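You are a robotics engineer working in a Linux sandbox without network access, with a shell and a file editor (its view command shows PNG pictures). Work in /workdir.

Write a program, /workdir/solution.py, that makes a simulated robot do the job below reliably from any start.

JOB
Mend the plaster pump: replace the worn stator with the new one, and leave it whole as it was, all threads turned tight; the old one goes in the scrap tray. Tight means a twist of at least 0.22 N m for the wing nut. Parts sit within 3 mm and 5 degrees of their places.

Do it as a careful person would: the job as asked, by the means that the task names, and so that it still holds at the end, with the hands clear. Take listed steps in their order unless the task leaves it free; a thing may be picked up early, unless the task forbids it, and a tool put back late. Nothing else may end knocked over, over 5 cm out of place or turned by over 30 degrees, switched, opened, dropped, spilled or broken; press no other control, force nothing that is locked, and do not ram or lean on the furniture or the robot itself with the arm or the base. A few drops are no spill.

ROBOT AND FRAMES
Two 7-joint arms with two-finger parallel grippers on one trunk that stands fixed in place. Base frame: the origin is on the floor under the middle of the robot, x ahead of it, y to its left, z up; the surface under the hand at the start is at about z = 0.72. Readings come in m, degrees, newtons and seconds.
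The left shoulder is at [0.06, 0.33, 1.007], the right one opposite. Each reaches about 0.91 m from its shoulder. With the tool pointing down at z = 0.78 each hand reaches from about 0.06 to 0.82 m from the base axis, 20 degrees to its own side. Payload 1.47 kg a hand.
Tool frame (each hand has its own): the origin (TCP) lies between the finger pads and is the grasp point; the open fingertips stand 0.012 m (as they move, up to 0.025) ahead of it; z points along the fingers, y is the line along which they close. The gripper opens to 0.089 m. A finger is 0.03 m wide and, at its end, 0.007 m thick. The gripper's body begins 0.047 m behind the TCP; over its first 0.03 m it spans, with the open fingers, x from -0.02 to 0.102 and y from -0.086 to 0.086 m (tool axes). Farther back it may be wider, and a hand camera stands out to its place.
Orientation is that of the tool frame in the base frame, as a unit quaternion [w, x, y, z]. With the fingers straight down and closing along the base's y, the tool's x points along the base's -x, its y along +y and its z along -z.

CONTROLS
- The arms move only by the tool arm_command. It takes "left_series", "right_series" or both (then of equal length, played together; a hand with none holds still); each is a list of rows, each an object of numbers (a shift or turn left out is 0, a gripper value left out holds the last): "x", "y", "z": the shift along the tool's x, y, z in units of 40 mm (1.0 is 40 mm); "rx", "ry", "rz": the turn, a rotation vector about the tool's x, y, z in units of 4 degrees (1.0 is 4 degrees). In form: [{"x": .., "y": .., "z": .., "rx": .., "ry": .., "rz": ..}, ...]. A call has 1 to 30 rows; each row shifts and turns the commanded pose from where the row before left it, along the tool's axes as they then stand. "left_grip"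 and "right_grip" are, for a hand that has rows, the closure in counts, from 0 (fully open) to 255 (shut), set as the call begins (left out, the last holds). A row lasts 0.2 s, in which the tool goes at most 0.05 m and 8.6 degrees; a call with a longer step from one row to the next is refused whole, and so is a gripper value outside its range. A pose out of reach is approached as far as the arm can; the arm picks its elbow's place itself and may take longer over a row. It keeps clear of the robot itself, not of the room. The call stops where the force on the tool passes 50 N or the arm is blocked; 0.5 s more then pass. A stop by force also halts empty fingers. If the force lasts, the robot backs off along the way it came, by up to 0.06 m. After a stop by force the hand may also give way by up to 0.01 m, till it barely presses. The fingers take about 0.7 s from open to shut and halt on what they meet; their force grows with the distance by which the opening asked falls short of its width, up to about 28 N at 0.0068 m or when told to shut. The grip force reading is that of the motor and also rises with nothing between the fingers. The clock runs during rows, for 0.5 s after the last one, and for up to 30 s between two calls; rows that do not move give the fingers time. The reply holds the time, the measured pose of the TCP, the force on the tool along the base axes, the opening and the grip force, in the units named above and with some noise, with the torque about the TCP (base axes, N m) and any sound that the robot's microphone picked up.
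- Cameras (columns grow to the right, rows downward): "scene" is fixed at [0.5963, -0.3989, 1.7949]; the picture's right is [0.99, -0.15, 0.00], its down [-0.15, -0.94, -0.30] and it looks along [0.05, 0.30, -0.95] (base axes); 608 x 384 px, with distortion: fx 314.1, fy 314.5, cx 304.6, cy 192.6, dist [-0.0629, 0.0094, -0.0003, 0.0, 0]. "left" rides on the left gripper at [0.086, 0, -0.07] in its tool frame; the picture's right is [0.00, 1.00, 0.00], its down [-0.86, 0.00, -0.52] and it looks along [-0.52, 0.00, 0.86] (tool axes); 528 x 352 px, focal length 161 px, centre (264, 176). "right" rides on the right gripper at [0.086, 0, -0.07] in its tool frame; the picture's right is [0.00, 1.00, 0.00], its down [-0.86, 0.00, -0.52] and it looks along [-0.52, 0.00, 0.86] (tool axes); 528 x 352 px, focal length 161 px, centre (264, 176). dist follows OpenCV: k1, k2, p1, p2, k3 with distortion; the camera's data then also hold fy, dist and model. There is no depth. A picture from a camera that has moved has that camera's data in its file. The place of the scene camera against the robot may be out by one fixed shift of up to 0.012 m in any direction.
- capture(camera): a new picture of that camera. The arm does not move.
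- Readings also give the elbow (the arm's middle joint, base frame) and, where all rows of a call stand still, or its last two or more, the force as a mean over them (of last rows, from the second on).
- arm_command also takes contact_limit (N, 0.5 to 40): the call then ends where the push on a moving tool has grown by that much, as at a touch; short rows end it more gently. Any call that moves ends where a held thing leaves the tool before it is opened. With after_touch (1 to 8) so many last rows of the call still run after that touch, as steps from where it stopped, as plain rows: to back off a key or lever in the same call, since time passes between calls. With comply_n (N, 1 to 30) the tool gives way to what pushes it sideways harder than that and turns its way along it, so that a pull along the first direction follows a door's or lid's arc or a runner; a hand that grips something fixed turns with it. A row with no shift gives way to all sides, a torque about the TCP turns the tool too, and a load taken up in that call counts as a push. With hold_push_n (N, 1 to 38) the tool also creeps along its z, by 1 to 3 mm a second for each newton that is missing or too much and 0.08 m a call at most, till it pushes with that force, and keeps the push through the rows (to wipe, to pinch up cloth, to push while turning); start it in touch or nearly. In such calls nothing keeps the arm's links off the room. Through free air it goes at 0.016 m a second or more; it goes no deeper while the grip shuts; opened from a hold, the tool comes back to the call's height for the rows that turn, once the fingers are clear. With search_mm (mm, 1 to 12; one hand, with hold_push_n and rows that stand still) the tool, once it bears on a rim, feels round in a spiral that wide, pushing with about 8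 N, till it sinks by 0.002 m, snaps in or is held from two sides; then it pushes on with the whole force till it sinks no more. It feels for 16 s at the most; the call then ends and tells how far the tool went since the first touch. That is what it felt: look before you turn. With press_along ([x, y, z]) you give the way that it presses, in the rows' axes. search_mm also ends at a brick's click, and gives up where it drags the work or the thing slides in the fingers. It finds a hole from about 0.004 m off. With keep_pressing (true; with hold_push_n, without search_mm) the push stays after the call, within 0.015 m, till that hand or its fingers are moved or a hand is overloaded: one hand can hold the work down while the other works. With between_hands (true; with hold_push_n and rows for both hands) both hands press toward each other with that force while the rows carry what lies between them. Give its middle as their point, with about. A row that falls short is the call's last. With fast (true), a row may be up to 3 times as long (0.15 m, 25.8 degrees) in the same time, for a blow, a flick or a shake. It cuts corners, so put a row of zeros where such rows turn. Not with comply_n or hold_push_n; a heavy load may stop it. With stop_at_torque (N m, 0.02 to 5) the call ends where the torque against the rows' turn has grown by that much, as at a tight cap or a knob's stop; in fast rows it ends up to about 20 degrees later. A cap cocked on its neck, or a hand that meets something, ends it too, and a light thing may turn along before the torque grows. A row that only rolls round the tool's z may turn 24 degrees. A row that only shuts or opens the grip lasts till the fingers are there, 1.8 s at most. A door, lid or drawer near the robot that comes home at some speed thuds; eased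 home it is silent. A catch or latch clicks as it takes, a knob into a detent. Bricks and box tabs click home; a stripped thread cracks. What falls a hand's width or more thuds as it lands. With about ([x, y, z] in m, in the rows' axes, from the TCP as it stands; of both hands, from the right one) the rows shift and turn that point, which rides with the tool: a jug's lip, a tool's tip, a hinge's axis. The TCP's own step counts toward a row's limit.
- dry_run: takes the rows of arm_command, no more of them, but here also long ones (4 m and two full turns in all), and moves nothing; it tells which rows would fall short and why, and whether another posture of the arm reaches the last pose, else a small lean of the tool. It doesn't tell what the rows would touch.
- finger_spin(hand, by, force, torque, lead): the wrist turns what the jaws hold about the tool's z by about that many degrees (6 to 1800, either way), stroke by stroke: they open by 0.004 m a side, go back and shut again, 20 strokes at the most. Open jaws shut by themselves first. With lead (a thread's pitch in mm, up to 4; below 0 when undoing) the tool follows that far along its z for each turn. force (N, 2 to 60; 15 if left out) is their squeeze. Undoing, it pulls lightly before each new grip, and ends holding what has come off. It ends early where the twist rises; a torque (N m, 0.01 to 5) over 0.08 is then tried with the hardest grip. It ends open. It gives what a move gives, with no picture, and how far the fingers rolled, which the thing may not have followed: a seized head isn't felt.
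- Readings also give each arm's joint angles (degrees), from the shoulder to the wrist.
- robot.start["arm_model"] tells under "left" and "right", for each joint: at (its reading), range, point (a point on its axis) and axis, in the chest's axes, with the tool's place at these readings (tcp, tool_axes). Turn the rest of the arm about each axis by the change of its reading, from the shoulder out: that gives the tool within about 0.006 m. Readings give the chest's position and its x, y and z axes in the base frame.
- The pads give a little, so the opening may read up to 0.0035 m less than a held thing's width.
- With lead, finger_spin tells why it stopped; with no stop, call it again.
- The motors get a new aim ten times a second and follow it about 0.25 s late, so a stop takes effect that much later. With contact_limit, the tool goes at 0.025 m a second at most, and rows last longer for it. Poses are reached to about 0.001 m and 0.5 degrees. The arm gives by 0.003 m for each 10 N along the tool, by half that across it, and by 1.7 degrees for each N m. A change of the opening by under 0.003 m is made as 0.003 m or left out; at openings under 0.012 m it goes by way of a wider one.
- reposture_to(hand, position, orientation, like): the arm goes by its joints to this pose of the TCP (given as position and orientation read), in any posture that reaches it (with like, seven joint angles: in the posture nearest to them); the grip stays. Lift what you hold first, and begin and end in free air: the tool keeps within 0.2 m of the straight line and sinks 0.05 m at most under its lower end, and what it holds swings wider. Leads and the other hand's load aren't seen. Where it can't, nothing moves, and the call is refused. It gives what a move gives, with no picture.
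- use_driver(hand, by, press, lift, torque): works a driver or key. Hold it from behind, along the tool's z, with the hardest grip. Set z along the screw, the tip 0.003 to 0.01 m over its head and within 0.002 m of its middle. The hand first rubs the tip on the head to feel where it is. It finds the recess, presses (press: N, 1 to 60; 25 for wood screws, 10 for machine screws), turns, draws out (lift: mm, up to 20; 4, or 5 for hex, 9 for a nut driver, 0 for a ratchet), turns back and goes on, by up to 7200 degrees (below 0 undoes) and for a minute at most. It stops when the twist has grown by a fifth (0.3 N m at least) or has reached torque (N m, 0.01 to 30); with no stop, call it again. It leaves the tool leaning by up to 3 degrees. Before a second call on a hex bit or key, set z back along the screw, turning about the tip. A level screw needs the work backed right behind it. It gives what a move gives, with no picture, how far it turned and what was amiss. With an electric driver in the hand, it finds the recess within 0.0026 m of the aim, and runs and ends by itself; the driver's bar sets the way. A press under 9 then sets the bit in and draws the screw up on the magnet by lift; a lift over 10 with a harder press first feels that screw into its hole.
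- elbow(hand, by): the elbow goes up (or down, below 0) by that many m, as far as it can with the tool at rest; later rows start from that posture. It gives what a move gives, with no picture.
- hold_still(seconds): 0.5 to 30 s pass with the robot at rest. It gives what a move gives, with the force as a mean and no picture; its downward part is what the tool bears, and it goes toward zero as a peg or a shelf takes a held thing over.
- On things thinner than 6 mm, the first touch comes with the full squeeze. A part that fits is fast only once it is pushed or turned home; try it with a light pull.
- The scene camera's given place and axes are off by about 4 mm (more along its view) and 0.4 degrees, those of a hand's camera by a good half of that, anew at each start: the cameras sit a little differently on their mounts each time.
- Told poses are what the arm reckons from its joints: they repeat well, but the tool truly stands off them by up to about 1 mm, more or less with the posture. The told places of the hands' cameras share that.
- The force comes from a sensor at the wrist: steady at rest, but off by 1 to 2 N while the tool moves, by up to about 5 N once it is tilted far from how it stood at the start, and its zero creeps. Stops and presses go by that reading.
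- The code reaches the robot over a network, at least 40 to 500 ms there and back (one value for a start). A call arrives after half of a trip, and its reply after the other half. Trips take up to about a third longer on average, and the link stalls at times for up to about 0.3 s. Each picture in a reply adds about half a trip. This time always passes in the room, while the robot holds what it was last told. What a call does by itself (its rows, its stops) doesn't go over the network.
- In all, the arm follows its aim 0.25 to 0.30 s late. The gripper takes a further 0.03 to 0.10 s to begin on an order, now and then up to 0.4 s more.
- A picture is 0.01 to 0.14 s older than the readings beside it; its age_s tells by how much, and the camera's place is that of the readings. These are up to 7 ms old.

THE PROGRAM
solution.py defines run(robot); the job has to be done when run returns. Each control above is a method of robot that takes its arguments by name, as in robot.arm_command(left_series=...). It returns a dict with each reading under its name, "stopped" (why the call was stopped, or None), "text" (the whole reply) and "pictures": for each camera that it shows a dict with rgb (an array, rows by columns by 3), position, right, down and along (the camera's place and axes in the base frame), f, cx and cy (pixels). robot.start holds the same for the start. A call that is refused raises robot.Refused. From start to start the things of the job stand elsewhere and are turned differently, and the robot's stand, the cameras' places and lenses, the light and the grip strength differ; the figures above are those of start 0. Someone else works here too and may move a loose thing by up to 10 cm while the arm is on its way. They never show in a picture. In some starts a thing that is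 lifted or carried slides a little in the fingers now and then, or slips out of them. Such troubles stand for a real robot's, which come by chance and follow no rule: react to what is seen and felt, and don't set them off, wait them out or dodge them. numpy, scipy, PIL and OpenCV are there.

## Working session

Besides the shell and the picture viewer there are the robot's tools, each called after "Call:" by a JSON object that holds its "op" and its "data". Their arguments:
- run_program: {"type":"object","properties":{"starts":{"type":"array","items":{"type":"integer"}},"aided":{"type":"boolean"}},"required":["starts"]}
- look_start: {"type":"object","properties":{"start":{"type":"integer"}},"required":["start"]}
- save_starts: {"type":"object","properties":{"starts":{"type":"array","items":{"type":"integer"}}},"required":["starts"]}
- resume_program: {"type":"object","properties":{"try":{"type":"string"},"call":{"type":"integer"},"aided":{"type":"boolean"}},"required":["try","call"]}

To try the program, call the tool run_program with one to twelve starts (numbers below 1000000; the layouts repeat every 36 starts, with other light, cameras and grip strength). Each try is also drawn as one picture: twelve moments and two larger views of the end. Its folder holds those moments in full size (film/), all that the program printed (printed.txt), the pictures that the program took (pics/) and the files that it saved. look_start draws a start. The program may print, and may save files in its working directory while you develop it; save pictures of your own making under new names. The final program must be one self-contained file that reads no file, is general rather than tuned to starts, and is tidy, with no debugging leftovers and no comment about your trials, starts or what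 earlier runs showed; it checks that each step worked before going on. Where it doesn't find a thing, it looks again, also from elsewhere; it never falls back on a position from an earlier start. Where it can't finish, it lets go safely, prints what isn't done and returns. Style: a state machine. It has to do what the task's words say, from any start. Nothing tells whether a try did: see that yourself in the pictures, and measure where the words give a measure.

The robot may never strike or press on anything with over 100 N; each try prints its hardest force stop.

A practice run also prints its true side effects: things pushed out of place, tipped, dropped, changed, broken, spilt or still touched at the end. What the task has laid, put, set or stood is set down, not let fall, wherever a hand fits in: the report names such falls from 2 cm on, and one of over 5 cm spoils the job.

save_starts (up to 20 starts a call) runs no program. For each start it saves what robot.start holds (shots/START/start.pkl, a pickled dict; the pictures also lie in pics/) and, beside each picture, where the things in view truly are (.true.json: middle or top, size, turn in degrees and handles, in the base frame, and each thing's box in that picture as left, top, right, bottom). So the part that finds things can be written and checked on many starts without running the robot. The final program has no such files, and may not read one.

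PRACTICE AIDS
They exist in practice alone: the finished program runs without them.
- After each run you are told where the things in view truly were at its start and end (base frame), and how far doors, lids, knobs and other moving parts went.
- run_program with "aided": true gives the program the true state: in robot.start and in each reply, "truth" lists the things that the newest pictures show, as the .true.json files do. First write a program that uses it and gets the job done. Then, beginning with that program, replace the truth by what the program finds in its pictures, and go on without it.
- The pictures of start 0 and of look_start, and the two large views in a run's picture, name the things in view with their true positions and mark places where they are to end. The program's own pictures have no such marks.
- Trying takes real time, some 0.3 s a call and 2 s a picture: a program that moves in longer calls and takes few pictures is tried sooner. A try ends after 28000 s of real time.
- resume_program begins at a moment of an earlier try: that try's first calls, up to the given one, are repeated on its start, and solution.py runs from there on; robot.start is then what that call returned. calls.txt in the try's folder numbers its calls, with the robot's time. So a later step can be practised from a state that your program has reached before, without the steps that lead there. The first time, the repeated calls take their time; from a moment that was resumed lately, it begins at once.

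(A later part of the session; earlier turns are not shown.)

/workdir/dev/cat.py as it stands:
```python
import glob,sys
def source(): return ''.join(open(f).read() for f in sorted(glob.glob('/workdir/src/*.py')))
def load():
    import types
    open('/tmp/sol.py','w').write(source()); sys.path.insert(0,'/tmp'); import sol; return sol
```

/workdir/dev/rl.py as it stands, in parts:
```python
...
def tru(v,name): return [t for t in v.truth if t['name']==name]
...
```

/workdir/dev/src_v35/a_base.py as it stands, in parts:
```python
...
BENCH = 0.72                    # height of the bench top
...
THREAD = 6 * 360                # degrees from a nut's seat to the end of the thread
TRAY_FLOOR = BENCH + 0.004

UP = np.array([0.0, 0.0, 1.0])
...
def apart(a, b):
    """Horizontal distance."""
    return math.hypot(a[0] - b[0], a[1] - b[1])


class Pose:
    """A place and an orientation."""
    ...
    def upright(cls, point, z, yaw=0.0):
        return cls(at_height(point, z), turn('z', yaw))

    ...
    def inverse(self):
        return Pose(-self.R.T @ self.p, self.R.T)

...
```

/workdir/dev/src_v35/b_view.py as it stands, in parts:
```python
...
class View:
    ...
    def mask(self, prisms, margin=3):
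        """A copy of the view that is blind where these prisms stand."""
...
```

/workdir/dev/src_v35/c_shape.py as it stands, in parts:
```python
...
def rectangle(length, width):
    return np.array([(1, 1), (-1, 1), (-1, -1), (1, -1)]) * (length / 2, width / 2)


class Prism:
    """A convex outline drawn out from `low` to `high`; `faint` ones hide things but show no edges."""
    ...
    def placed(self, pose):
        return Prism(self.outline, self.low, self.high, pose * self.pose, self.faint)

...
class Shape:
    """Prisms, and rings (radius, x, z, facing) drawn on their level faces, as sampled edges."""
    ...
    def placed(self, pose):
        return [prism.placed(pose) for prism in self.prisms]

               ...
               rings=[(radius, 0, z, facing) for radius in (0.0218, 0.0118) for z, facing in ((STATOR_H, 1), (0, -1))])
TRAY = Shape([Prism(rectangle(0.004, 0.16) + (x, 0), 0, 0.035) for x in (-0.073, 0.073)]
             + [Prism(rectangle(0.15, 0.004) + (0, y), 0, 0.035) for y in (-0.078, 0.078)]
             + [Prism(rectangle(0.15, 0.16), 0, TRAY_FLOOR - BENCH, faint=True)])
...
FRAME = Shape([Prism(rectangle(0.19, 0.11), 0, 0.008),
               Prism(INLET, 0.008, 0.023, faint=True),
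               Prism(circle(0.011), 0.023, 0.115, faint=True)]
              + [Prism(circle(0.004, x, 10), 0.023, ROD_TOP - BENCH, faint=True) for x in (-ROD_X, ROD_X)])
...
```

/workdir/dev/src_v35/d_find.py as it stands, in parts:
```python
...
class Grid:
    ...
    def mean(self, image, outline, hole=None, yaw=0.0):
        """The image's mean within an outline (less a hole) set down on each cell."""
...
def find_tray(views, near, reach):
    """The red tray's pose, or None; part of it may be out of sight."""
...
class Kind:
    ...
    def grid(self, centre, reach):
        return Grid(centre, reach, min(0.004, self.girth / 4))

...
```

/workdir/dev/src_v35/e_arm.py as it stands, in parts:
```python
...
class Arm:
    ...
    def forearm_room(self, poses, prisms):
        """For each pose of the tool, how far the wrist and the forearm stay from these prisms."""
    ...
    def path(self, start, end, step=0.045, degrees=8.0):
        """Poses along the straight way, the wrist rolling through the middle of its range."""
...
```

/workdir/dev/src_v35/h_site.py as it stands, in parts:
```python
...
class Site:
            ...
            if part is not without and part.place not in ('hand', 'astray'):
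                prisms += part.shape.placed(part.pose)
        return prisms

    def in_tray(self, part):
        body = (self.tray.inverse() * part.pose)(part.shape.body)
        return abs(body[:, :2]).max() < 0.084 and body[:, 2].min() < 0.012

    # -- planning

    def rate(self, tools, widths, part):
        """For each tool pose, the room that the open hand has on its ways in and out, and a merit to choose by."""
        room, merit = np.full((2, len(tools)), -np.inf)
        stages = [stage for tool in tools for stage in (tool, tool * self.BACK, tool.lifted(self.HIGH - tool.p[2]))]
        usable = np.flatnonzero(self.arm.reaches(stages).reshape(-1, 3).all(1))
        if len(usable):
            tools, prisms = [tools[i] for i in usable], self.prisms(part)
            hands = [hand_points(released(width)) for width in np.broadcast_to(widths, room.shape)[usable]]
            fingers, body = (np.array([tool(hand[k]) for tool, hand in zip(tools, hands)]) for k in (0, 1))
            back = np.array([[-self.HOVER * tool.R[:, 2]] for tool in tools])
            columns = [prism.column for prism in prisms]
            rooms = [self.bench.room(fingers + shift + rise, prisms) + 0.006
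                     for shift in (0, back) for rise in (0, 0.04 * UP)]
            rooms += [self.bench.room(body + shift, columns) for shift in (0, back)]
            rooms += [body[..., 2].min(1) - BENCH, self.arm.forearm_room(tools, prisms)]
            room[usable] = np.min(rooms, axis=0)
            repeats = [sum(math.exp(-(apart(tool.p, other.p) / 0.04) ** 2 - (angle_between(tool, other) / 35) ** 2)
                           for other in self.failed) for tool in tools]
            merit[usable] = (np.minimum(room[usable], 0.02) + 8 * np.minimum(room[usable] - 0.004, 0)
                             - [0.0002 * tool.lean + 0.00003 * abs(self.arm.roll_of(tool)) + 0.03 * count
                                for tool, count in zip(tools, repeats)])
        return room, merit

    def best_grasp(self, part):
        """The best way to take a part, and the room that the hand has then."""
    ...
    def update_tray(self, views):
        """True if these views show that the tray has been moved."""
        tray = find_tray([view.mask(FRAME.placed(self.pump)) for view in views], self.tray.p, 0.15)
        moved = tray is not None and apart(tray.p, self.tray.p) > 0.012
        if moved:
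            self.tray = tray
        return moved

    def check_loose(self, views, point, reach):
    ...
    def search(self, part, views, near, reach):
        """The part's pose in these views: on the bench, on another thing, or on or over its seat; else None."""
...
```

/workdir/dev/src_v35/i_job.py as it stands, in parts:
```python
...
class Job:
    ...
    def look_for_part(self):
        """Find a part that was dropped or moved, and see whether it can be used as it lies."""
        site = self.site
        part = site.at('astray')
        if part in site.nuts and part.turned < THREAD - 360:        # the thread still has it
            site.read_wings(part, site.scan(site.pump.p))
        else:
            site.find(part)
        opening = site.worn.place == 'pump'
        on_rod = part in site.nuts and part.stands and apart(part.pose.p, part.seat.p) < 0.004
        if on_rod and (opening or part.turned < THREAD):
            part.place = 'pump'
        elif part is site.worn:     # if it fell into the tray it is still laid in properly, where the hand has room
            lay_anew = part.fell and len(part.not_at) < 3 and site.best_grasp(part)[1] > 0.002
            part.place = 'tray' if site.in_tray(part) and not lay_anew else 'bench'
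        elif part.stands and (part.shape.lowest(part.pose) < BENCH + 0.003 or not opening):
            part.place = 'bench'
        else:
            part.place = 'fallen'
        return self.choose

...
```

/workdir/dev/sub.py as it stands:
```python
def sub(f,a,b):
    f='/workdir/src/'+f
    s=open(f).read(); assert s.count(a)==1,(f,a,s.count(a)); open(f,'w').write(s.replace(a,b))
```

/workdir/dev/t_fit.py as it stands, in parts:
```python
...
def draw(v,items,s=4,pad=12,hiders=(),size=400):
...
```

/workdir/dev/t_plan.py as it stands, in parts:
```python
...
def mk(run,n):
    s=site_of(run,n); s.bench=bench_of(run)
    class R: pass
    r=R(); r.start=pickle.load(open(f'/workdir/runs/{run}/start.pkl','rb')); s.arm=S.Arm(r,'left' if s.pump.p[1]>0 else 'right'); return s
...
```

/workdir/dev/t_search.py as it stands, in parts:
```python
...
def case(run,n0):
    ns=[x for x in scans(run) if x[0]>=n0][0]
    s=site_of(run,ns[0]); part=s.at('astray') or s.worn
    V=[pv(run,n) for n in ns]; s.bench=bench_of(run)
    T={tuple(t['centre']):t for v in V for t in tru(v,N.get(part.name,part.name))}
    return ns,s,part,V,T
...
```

```bash
cd /workdir && cat dev/sub.py && cat dev/t_gr.py && cat dev/t_search.py && cat dev/build.py
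```

```text
def sub(f,a,b):
    f='/workdir/src/'+f
    s=open(f).read(); assert s.count(a)==1,(f,a,s.count(a)); open(f,'w').write(s.replace(a,b))
from t_plan import *
for a in sys.argv[1:]:
    run,n=a.split(':'); s=mk(run,int(n)); part=s.at('astray'); v=pv(run,int(n))
    print(a,part.name,s.pump.inverse()(part.middle).round(3),'yaw %.0f tilt %.0f'%(part.pose.yaw,np.degrees(np.arccos(part.pose.R[2,2]))),[(t['centre'],t['yaw'],t['tilt']) for t in tru(v,N.get(part.name,part.name))])
    G=part.grasps(part.pose); room,merit=s.rate([g.tool for g in G],[g.width for g in G],part)
    merit+=[0.03*g.worth-g.cost-0.1*S.apart(g.tool.p,part.middle)-0.01*abs(g.tool.R[2,1]) for g in G]
    print(len(G),np.isfinite(room).sum())
    for i in np.argsort(-merit)[:8]:
        g=G[i]; f,b=S.hand_points(S.released(g.width)); print('  w%.3f worth %d cost %.3f h%.0f lean %.0f room %.0f merit %.3f'%(g.width,g.worth,g.cost,S.wrap(S.heading_of(g.tool)),g.tool.lean,room[i]*1e3,merit[i]),'bench room %.0f %.0f'%(1e3*s.bench.room(g.tool(f),[]),1e3*s.bench.room(g.tool(b),[])))
import sys; sys.path.insert(0,'/workdir/dev')
from rl import *
N={'flange':'outlet flange'}
def case(run,n0):
    ns=[x for x in scans(run) if x[0]>=n0][0]
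    s=site_of(run,ns[0]); part=s.at('astray') or s.worn
    V=[pv(run,n) for n in ns]; s.bench=bench_of(run)
    T={tuple(t['centre']):t for v in V for t in tru(v,N.get(part.name,part.name))}
    return ns,s,part,V,T
def one(run,n0,show=None):
    ns,s,part,V,T=case(run,n0); k=part.kind
    near=np.mean([v.camera.p for v in V],0); t0=time.time(); old=s.tray; before=[q.place for q in s.parts]; s.check_loose(V,near,0.2); mv=s.tray is not old; lost=[q.name for q,b in zip(s.parts,before) if q.place!=b]; lost and print("   lost",lost)
    p=s.search(part,V,near,0.3); pr=s.prisms(part); res='none'; dt=time.time()-t0
    if p:
        m=S.refine(k.shape,p,V,S.FREE,pr,reaches=(1.5,))[1]; s2=S.sweep(k.shape,[p],V,0,0.0015,pr,blur=0.7)[0][0]
        res='%s m%.2f s%.2f p%.2f tilt%.0f err%.0f'%(p(k.shape.middle).round(3),m,s2,k.painted(p,V,pr),np.degrees(np.arccos(np.clip(p.R[2,2],-1,1))),1e3*min([np.linalg.norm(p(k.shape.middle)-c) for c in T]+[9]))
    print(run,ns[0],part.name,near[:2].round(2),[(t['centre'],t['tilt']) for t in T.values()],'->',res,'tray moved %.0f'%(1e3*S.apart(old.p,s.tray.p)) if mv else '','%.0fs'%dt,[('%.2f'%w,round(q[2]-0.72,3).item(),int(1e3*min(S.apart(q,c) for c in list(T)+[(9,9)]))) for w,q in []] if '-v' in sys.argv else '',flush=True)
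    if show is not None:
        for v in V:
            if p: show.append(draw(v,[(k.shape,p)],hiders=pr,size=260,pad=25))
            elif T: show.append(draw(v,[(k.shape,S.Pose(np.array(list(T)[0])-k.shape.middle))],size=260,pad=35,hiders=k.shape.placed(S.Pose(np.array(list(T)[0])-k.shape.middle+(0,0,0.02)))))
    return p
if __name__=='__main__':
    ims=[]
    for a in [a for a in sys.argv[1:] if ':' in a]:
        r,n=a.split(':'); one(r if '_' in r else '019_start'+r,int(n),ims)
    cv2.imwrite('/tmp/a.png',grid(ims,6))
import sys; sys.path.insert(0,'/workdir/dev')
import cat
s=cat.source()
if len(sys.argv)>1: s+=open('/workdir/dev/wrap.py').read().replace('__DROP__',sys.argv[2] if len(sys.argv)>2 else '{}')
open('/workdir/solution.py','w').write(s); compile(s,'solution.py','exec'); print(len(s.split('\n')),'lines')
```

```bash
cd /workdir && python3 - <<'E'
import sys; sys.path.insert(0,'dev')
from sub import sub
sub('a_base.py',"TRAY_FLOOR = BENCH + 0.004\n","TRAY_FLOOR, TRAY_RIM = BENCH + 0.004, BENCH + 0.035\nTRAY_X, TRAY_Y = 0.073, 0.078   # its walls, from its middle\n")
sub('c_shape.py',"""TRAY = Shape([Prism(rectangle(0.004, 0.16) + (x, 0), 0, 0.035) for x in (-0.073, 0.073)]
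             + [Prism(rectangle(0.15, 0.004) + (0, y), 0, 0.035) for y in (-0.078, 0.078)]""",
"""TRAY = Shape([Prism(rectangle(0.004, 0.16) + (x, 0), 0, TRAY_RIM - BENCH) for x in (-TRAY_X, TRAY_X)]
             + [Prism(rectangle(0.15, 0.004) + (0, y), 0, TRAY_RIM - BENCH) for y in (-TRAY_Y, TRAY_Y)]""")
sub('h_site.py',"""    # -- planning

""","""    # -- planning

    def tray_room(self, tools, fingers):
        \"\"\"How far the fingers stay over the tray's rim, or on the same side of its wall as the point they close on.\"\"\"
        def outside(points):
            return (abs(self.tray.inverse()(points)[..., :2]) - (TRAY_X, TRAY_Y)).max(-1)

        side = np.sign(outside(np.array([[tool.p] for tool in tools])))
        return np.maximum(side * outside(fingers) - 0.002, fingers[..., 2] - TRAY_RIM).min(1)

""")
sub('h_site.py',"""            rooms += [body[..., 2].min(1) - BENCH, self.arm.forearm_room(tools, prisms)]
""","""            rooms += [body[..., 2].min(1) - BENCH, self.tray_room(tools, fingers) + 0.004,
                      self.arm.forearm_room(tools, prisms)]
""")
sub('h_site.py',"""        \"\"\"True if these views show that the tray has been moved.\"\"\"
        tray = find_tray([view.mask(FRAME.placed(self.pump)) for view in views], self.tray.p, 0.15)
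        moved = tray is not None and apart(tray.p, self.tray.p) > 0.012
        if moved:
            self.tray = tray
        return moved
""","""        \"\"\"Take the tray's place from these views; True if it has been moved.\"\"\"
        before = self.tray
        self.tray = find_tray([view.mask(FRAME.placed(self.pump)) for view in views], before.p, 0.15) or before
        return apart(self.tray.p, before.p) > 0.012
""")
sub('i_job.py',"lay_anew = part.fell and len(part.not_at) < 3 and site.best_grasp(part)[1] > 0.002","lay_anew = part.fell and not part.not_at and site.best_grasp(part)[1] > 0.006")
E
cat dev/rl.py dev/t_plan.py | head -90; cat dev/t_tray.py
```

```text
import sys; sys.path.insert(0,'/workdir/dev')
from t_fit import *
def pv(run,n,mount=True):
    r=pickle.load(open(f'/workdir/runs/{run}/p{n:03d}.pkl','rb')); c,p=list(r['pictures'].items())[0]; p=dict(p,rgb=cv2.imdecode(p['rgb'],1))
    op=r['opening']+(0.012 if 'measure' in r['who'] else 0)
    v=S.View(p,None if c=='scene' else op,r['mount'] if mount and c!='scene' else None); v.truth=r['truth']; v.who=r['who']; return v
def bgr(v): return v.rgb[:,:,::-1].astype(np.uint8)
def tru(v,name): return [t for t in v.truth if t['name']==name]
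def site_of(run,n):
    r=pickle.load(open(f'/workdir/runs/{run}/p{n:03d}.pkl','rb'))['site']
    class A: pass
    s=S.Site(A(),S.Pose(*r['pump'])); s.tray=r['tray'] and S.Pose(*r['tray'])
    for part,(pl,p,R,ih) in zip(s.parts,r['parts']):
        part.place=pl; part.pose=S.Pose(p,R); part.in_hand=ih and S.Pose(*ih)
    return s
import glob
def pics(run):
    out=[]
    for f in sorted(glob.glob(f'/workdir/runs/{run}/p[0-9]*.pkl')): out.append((int(f.split('/')[-1][1:-4]),pickle.load(open(f,'rb'))['who']))
    return sorted(out)
_B={}
def bench_of(run):
    if run not in _B:
        P=pics(run); ns=[n for n,w in P if w.startswith(('find_pump','survey'))][-6:]; nxt=[n for n,w in P if n>ns[-1]][0]
        s=site_of(run,nxt); s0=S.Site(s.arm,s.pump); s0.tray=s.tray; s0.new.pose,s0.new.place=s.new.pose,s.new.place
        m=pickle.load(open(f'/workdir/runs/{run}/p{nxt:03d}.pkl','rb'))['mount']; V=[pv(run,n) for n in ns]
        for v in V: v.remount(m)
        _B[run]=S.Bench(V,s.pump.p,s0.prisms(),s0.new.shape.placed(s0.new.pose)+[q for n in s0.nuts for q in S.Shape([S.Prism(S.circle(0.02),0,0.023)]).placed(n.seat)])
    return _B[run]
def scans(run):
    ns=[n for n,w in pics(run) if 'scan' in w]; return [ns[i:i+3] for i in range(0,len(ns)-2,3)]
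from t_search import *
import copy
def mk(run,n):
    s=site_of(run,n); s.bench=bench_of(run)
    class R: pass
    r=R(); r.start=pickle.load(open(f'/workdir/runs/{run}/start.pkl','rb')); s.arm=S.Arm(r,'left' if s.pump.p[1]>0 else 'right'); return s
def do(s,part,tag='',steps=4):
    for _ in range(steps):
        t0=time.time(); s.failed=[]
        try: g=s.best_grasp(part)[0]
        except S.Trouble as e: print(tag,part.name,e); return
        room=s.rate([g.tool],[g.width],part)[0][0]; ih=g.tool.inverse()*part.pose
        txt='%s %s tilt %.0f: w %.3f worth %.2f lean %.0f roll %.0f room %.0f tcp %s'%(tag,part.name,np.degrees(np.arccos(np.clip(part.pose.R[2,2],-1,1))),g.width,g.worth,g.tool.lean,s.arm.roll_of(g.tool),room*1e3,(ih.inverse().p*1e3).round().astype(int))
        if g.worth==S.READY and _>0: print(txt,'%.1fs'%(time.time()-t0)); return
        part.hold(g.tool); s.arm.opening=g.width; p=None
        while part.most_lean>0 and not p:
            w,rest=s.rest_for(part); p=s.parking(part,w,rest)
            if not p: part.most_lean-=15; txt+=' (less lean)'
        if not p: print(txt,'NO ROOM'); return
        tool=p*part.in_hand.inverse()
        print(txt,'-> %.2f at'%w,np.round(s.pump.inverse()(p.p),2)[:2],'tilt %.0f lean %.0f side %.0f roll %.0f %.1fs'%(np.degrees(np.arccos(np.clip(p.R[2,2],-1,1))),tool.lean,np.degrees(np.arcsin(tool.R[2,1])),s.arm.roll_of(tool),time.time()-t0),flush=True)
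        part.pose=part.kind.bedded(p,45); part.place='bench'
        if g.worth==S.READY: return
if __name__=='__main__':
    for run in sys.argv[1:]:
        s=mk(run,[n for n,w in pics(run) if not w.startswith(('find_pump','survey'))][0])
        for part in s.nuts+[s.flange,s.worn]: part.place='pump'; part.pose=part.seat if part not in s.nuts else part.seat*S.Pose((0,0,0),S.turn('z',40))
        for part in s.nuts+[s.flange,s.worn,s.new]: do(s,part,'nominal')
        s.worn.place='astray'
        for part,rots in ((s.nuts[0],[S.turn('x',90),S.turn('x',180)]),(s.flange,[S.turn('x',111),S.turn('x',180)]),(s.new,[S.turn('y',90)]),(s.worn,[S.turn('y',90)])):
            for rot in rots:
                for yaw in (0,100,220):
                    s2=copy.deepcopy(s); p2=s2.parts[s.parts.index(part)]
                    p2.pose=S.Pose.upright(part.middle,0.72,yaw)*part.shape.resting(rot); p2.place='astray'; do(s2,p2,'y%d'%yaw,1 if part is s.worn else 6)
import sys; sys.path.insert(0,'/workdir/dev')
from t_search import *
import os
out=[]
for run in [r for r in sorted(os.listdir('/workdir/runs')) if r[:3] in sys.argv[1:]]:
    try: SC=scans(run)
    except Exception: continue
    for ns in SC[:6]:
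        try: s=site_of(run,ns[0]); V=[pv(run,n) for n in ns]
        except Exception: continue
        T=[t for v in V for t in tru(v,'scrap tray')]
        if not T: continue
        near=np.mean([v.camera.p for v in V],0); W=[v.mask(S.FRAME.placed(s.pump)) for v in V]
        t=S.find_tray(W,s.tray.p,0.15)
        if t: out.append((round(S.apart(near,s.tray.p),2),round(1e3*S.apart(t.p,T[0]['centre']),1),round(float(S.wrap(t.yaw-T[0]['yaw'],180))),round(1e3*S.apart(s.tray.p,T[0]['centre']),1),round(S.refine(S.TRAY,t,W,reaches=(2,))[1],2)))
for o in sorted(out,key=lambda o:-o[1])[:25]: print(o)
print(len(out),np.median([o[1] for o in out]),np.median([o[3] for o in out]),np.median([o[4] for o in out]))
```

```bash
cd /workdir/dev && export OMP_NUM_THREADS=1 && cat > t_lay.py <<'E'
from t_plan import *
for a in sys.argv[1:]:
    run,n=a.split(':'); ns,_,_,V,T=case(run,int(n)); s=mk(run,ns[0]); old=s.tray
    near=np.mean([v.camera.p for v in V],0); s.update_tray(V); part=s.worn; part.pose=s.search(part,V,near,0.3); part.place='astray'
    g,room=s.best_grasp(part)
    print(a,'tray',old.p.round(3),s.tray.p.round(3),round(s.tray.yaw),[(t['centre'],t['yaw']) for t in tru(V[-1],'worm scrap')],'in tray',s.tray.inverse()(part.middle).round(3),'room %.4f'%room,g and 'lean %.0f'%g.tool.lean, g and s.tray.inverse()(g.tool.p).round(3))
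E
python3 t_lay.py 028_start143:175 028_start143:185 028_start143:203; grep -n "inject worn" ../runs/028_start133/log.txt ../runs/028_start141/log.txt; sed -i "s/'scrap tray'/'worm scrap'/" t_tray.py; python3 t_tray.py 028 027
```

```text
../runs/028_start133/log.txt:162:!!! inject worn stator 8 18
../runs/028_start141/log.txt:163:!!! inject worn stator 8 20Traceback (most recent call last):
  File "/workdir/dev/t_lay.py", line 6, in <module>
    print(a,'tray',old.p.round(3),s.tray.p.round(3),round(s.tray.yaw),[(t['centre'],t['yaw']) for t in tru(V[-1],'worm scrap')],'in tray',s.tray.inverse()(part.middle).round(3),'room %.4f'%room,g and 'lean %.0f'%g.tool.lean, g and s.tray.inverse()(g.tool.p).round(3))
                                                                        ~^^^^^^^^^^
KeyError: 'centre'
Traceback (most recent call last):
  File "/workdir/dev/t_tray.py", line 15, in <module>
    if t: out.append((round(S.apart(near,s.tray.p),2),round(1e3*S.apart(t.p,T[0]['centre']),1),round(float(S.wrap(t.yaw-T[0]['yaw'],180))),round(1e3*S.apart(s.tray.p,T[0]['centre']),1),round(S.refine(S.TRAY,t,W,reaches=(2,))[1],2)))
                                                                            ~~~~^^^^^^^^^^
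KeyError: 'centre'
```

```bash
cd /workdir/dev && export OMP_NUM_THREADS=1 && sed -i "s/\[(t\['centre'\],t\['yaw'\]) for t in tru(V\[-1\],'worm scrap')\]/[(t['top'],t['yaw']) for t in tru(V[-1],'worm scrap')]/" t_lay.py && sed -i "s/T\[0\]\['centre'\]/T[0]['top']/g" t_tray.py && python3 t_lay.py 028_start143:175 028_start143:185 028_start143:203 028_start133:165 028_start141:165; python3 t_tray.py 028 027
```

```text
028_start143:175 tray [ 0.408 -0.02   0.72 ] [ 0.408 -0.024  0.72 ] 138 [([0.406, -0.027, 0.724], -42.0)] in tray [-0.037  0.026  0.025] room -0.0047 lean 21 [-0.031  0.069  0.032]
028_start143:185 tray [ 0.408 -0.02   0.72 ] [ 0.408 -0.025  0.72 ] 138 [([0.406, -0.027, 0.724], -42.0)] in tray [-0.036  0.025  0.029] room -0.0026 lean 0 [-0.032  0.06   0.029]
028_start143:203 tray [ 0.408 -0.02   0.72 ] [ 0.408 -0.022  0.72 ] 138 [([0.405, -0.025, 0.724], -42.0)] in tray [-0.037  0.027  0.028] room -0.0033 lean 0 [-0.033  0.062  0.028]
028_start133:165 tray [0.598 0.069 0.72 ] [0.6   0.066 0.72 ] 122 [([0.598, 0.067, 0.724], -57.0)] in tray [-0.014 -0.018  0.055] room 0.0387 lean 15 [-0.014 -0.018  0.09 ]
028_start141:165 tray [0.513 0.031 0.72 ] [0.511 0.035 0.72 ] 53 [([0.511, 0.03, 0.724], -37.0)] in tray [-0.     0.001  0.029] room 0.0147 lean 0 [-0.     0.001  0.029]
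(0.36, 15.0, -3, 3.7, 0.33)
(0.3, 10.4, -89, 3.2, 0.38)
(0.44, 8.7, 2, 6.4, 0.36)
(0.47, 7.7, -6, 4.7, 0.48)
(0.31, 7.7, 89, 6.4, 0.37)
(0.31, 7.7, -90, 3.0, 0.47)
(0.11, 7.7, -90, 24.9, 0.44)
(0.32, 7.4, 88, 6.4, 0.43)
(0.3, 7.4, 88, 6.4, 0.37)
(0.31, 7.4, 88, 6.4, 0.4)
(0.39, 7.2, 1, 3.7, 0.31)
(0.47, 6.9, -6, 4.7, 0.5)
(0.26, 6.2, 88, 2.1, 0.45)
(0.21, 6.1, 87, 0.8, 0.38)
(0.29, 5.6, -1, 0.8, 0.64)
(0.29, 5.6, -90, 3.2, 0.47)
(0.28, 5.3, -89, 3.2, 0.39)
(0.35, 5.2, -1, 3.7, 0.49)
(0.35, 5.0, -1, 3.7, 0.51)
(0.35, 4.9, 1, 5.8, 0.53)
(0.23, 4.9, 87, 2.5, 0.38)
(0.23, 4.9, -89, 5.2, 0.47)
(0.28, 4.7, -89, 4.7, 0.46)
(0.23, 4.7, -90, 1.6, 0.41)
(0.22, 4.6, -1, 2.7, 0.59)
116 3.0 3.2 0.5
```

```bash
cd /workdir/dev && export OMP_NUM_THREADS=1 && python3 - <<'E'
from t_search import *
ims=[]
for run,n in (('028_start143',203),('028_start133',165),('028_start141',165)):
    ns,s,part,V,T=case(run,n)
    t=tru(V[-1],'worm scrap')[0]; print(t)
    P=S.Pose.upright(t['top'],0.72,t['yaw'])
    for v in V: ims.append(draw(v,[(S.TRAY,P)],size=480,pad=25))
cv2.imwrite('/tmp/a.png',grid(ims,3))
E
```

```text
{'name': 'worm scrap', 'top': [0.405, -0.025, 0.724], 'size': [0.144, 0.154], 'yaw': -42.0}
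{'name': 'worm scrap', 'top': [0.598, 0.067, 0.724], 'size': [0.144, 0.154], 'yaw': -57.0}
{'name': 'worm scrap', 'top': [0.511, 0.03, 0.724], 'size': [0.144, 0.154], 'yaw': -37.0}
```

View /tmp/a.png

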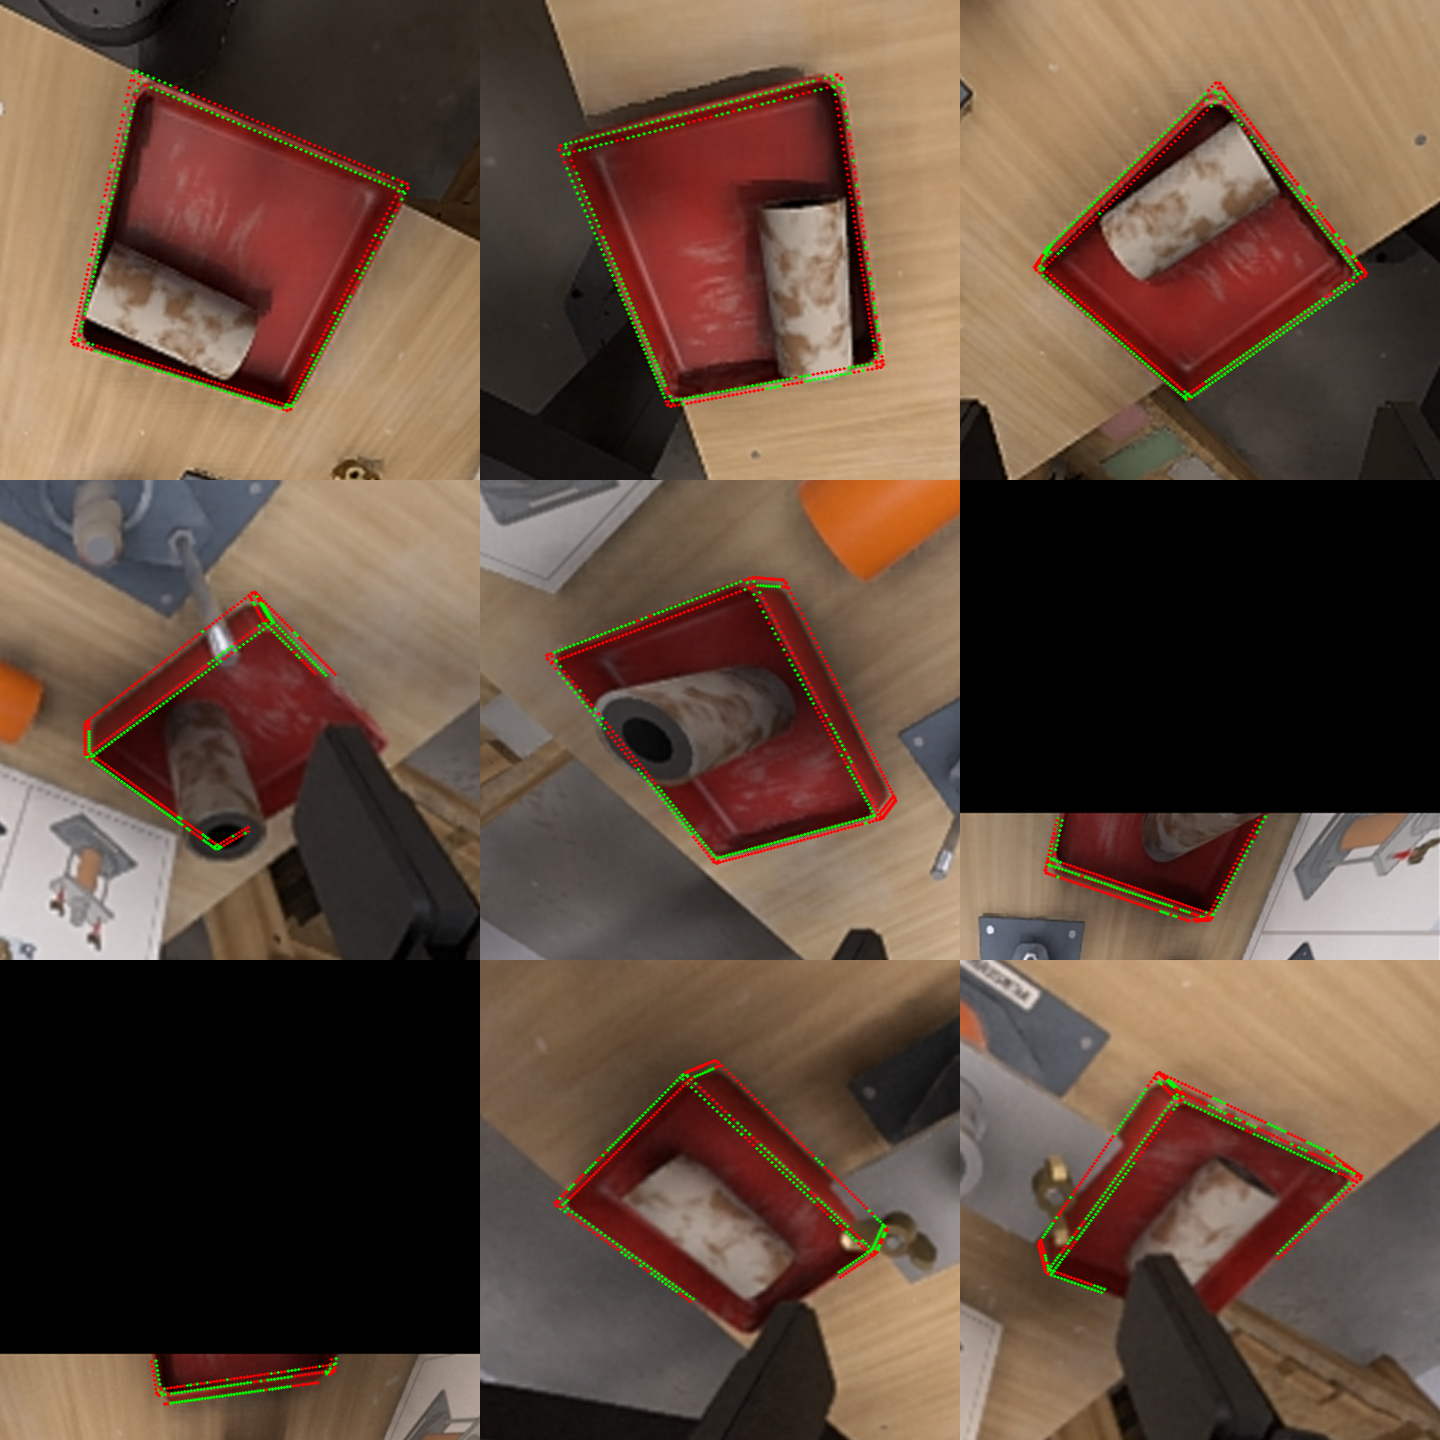

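```bash
cd /workdir && awk 'length>120{print FILENAME": "FNR}' src/*; python3 dev/build.py dev "{'wing nut':0.45,'new stator':0.4,'worn stator':0.3,'flange':0.4,'shift':0.1}"
```

```text
2004 lines
```

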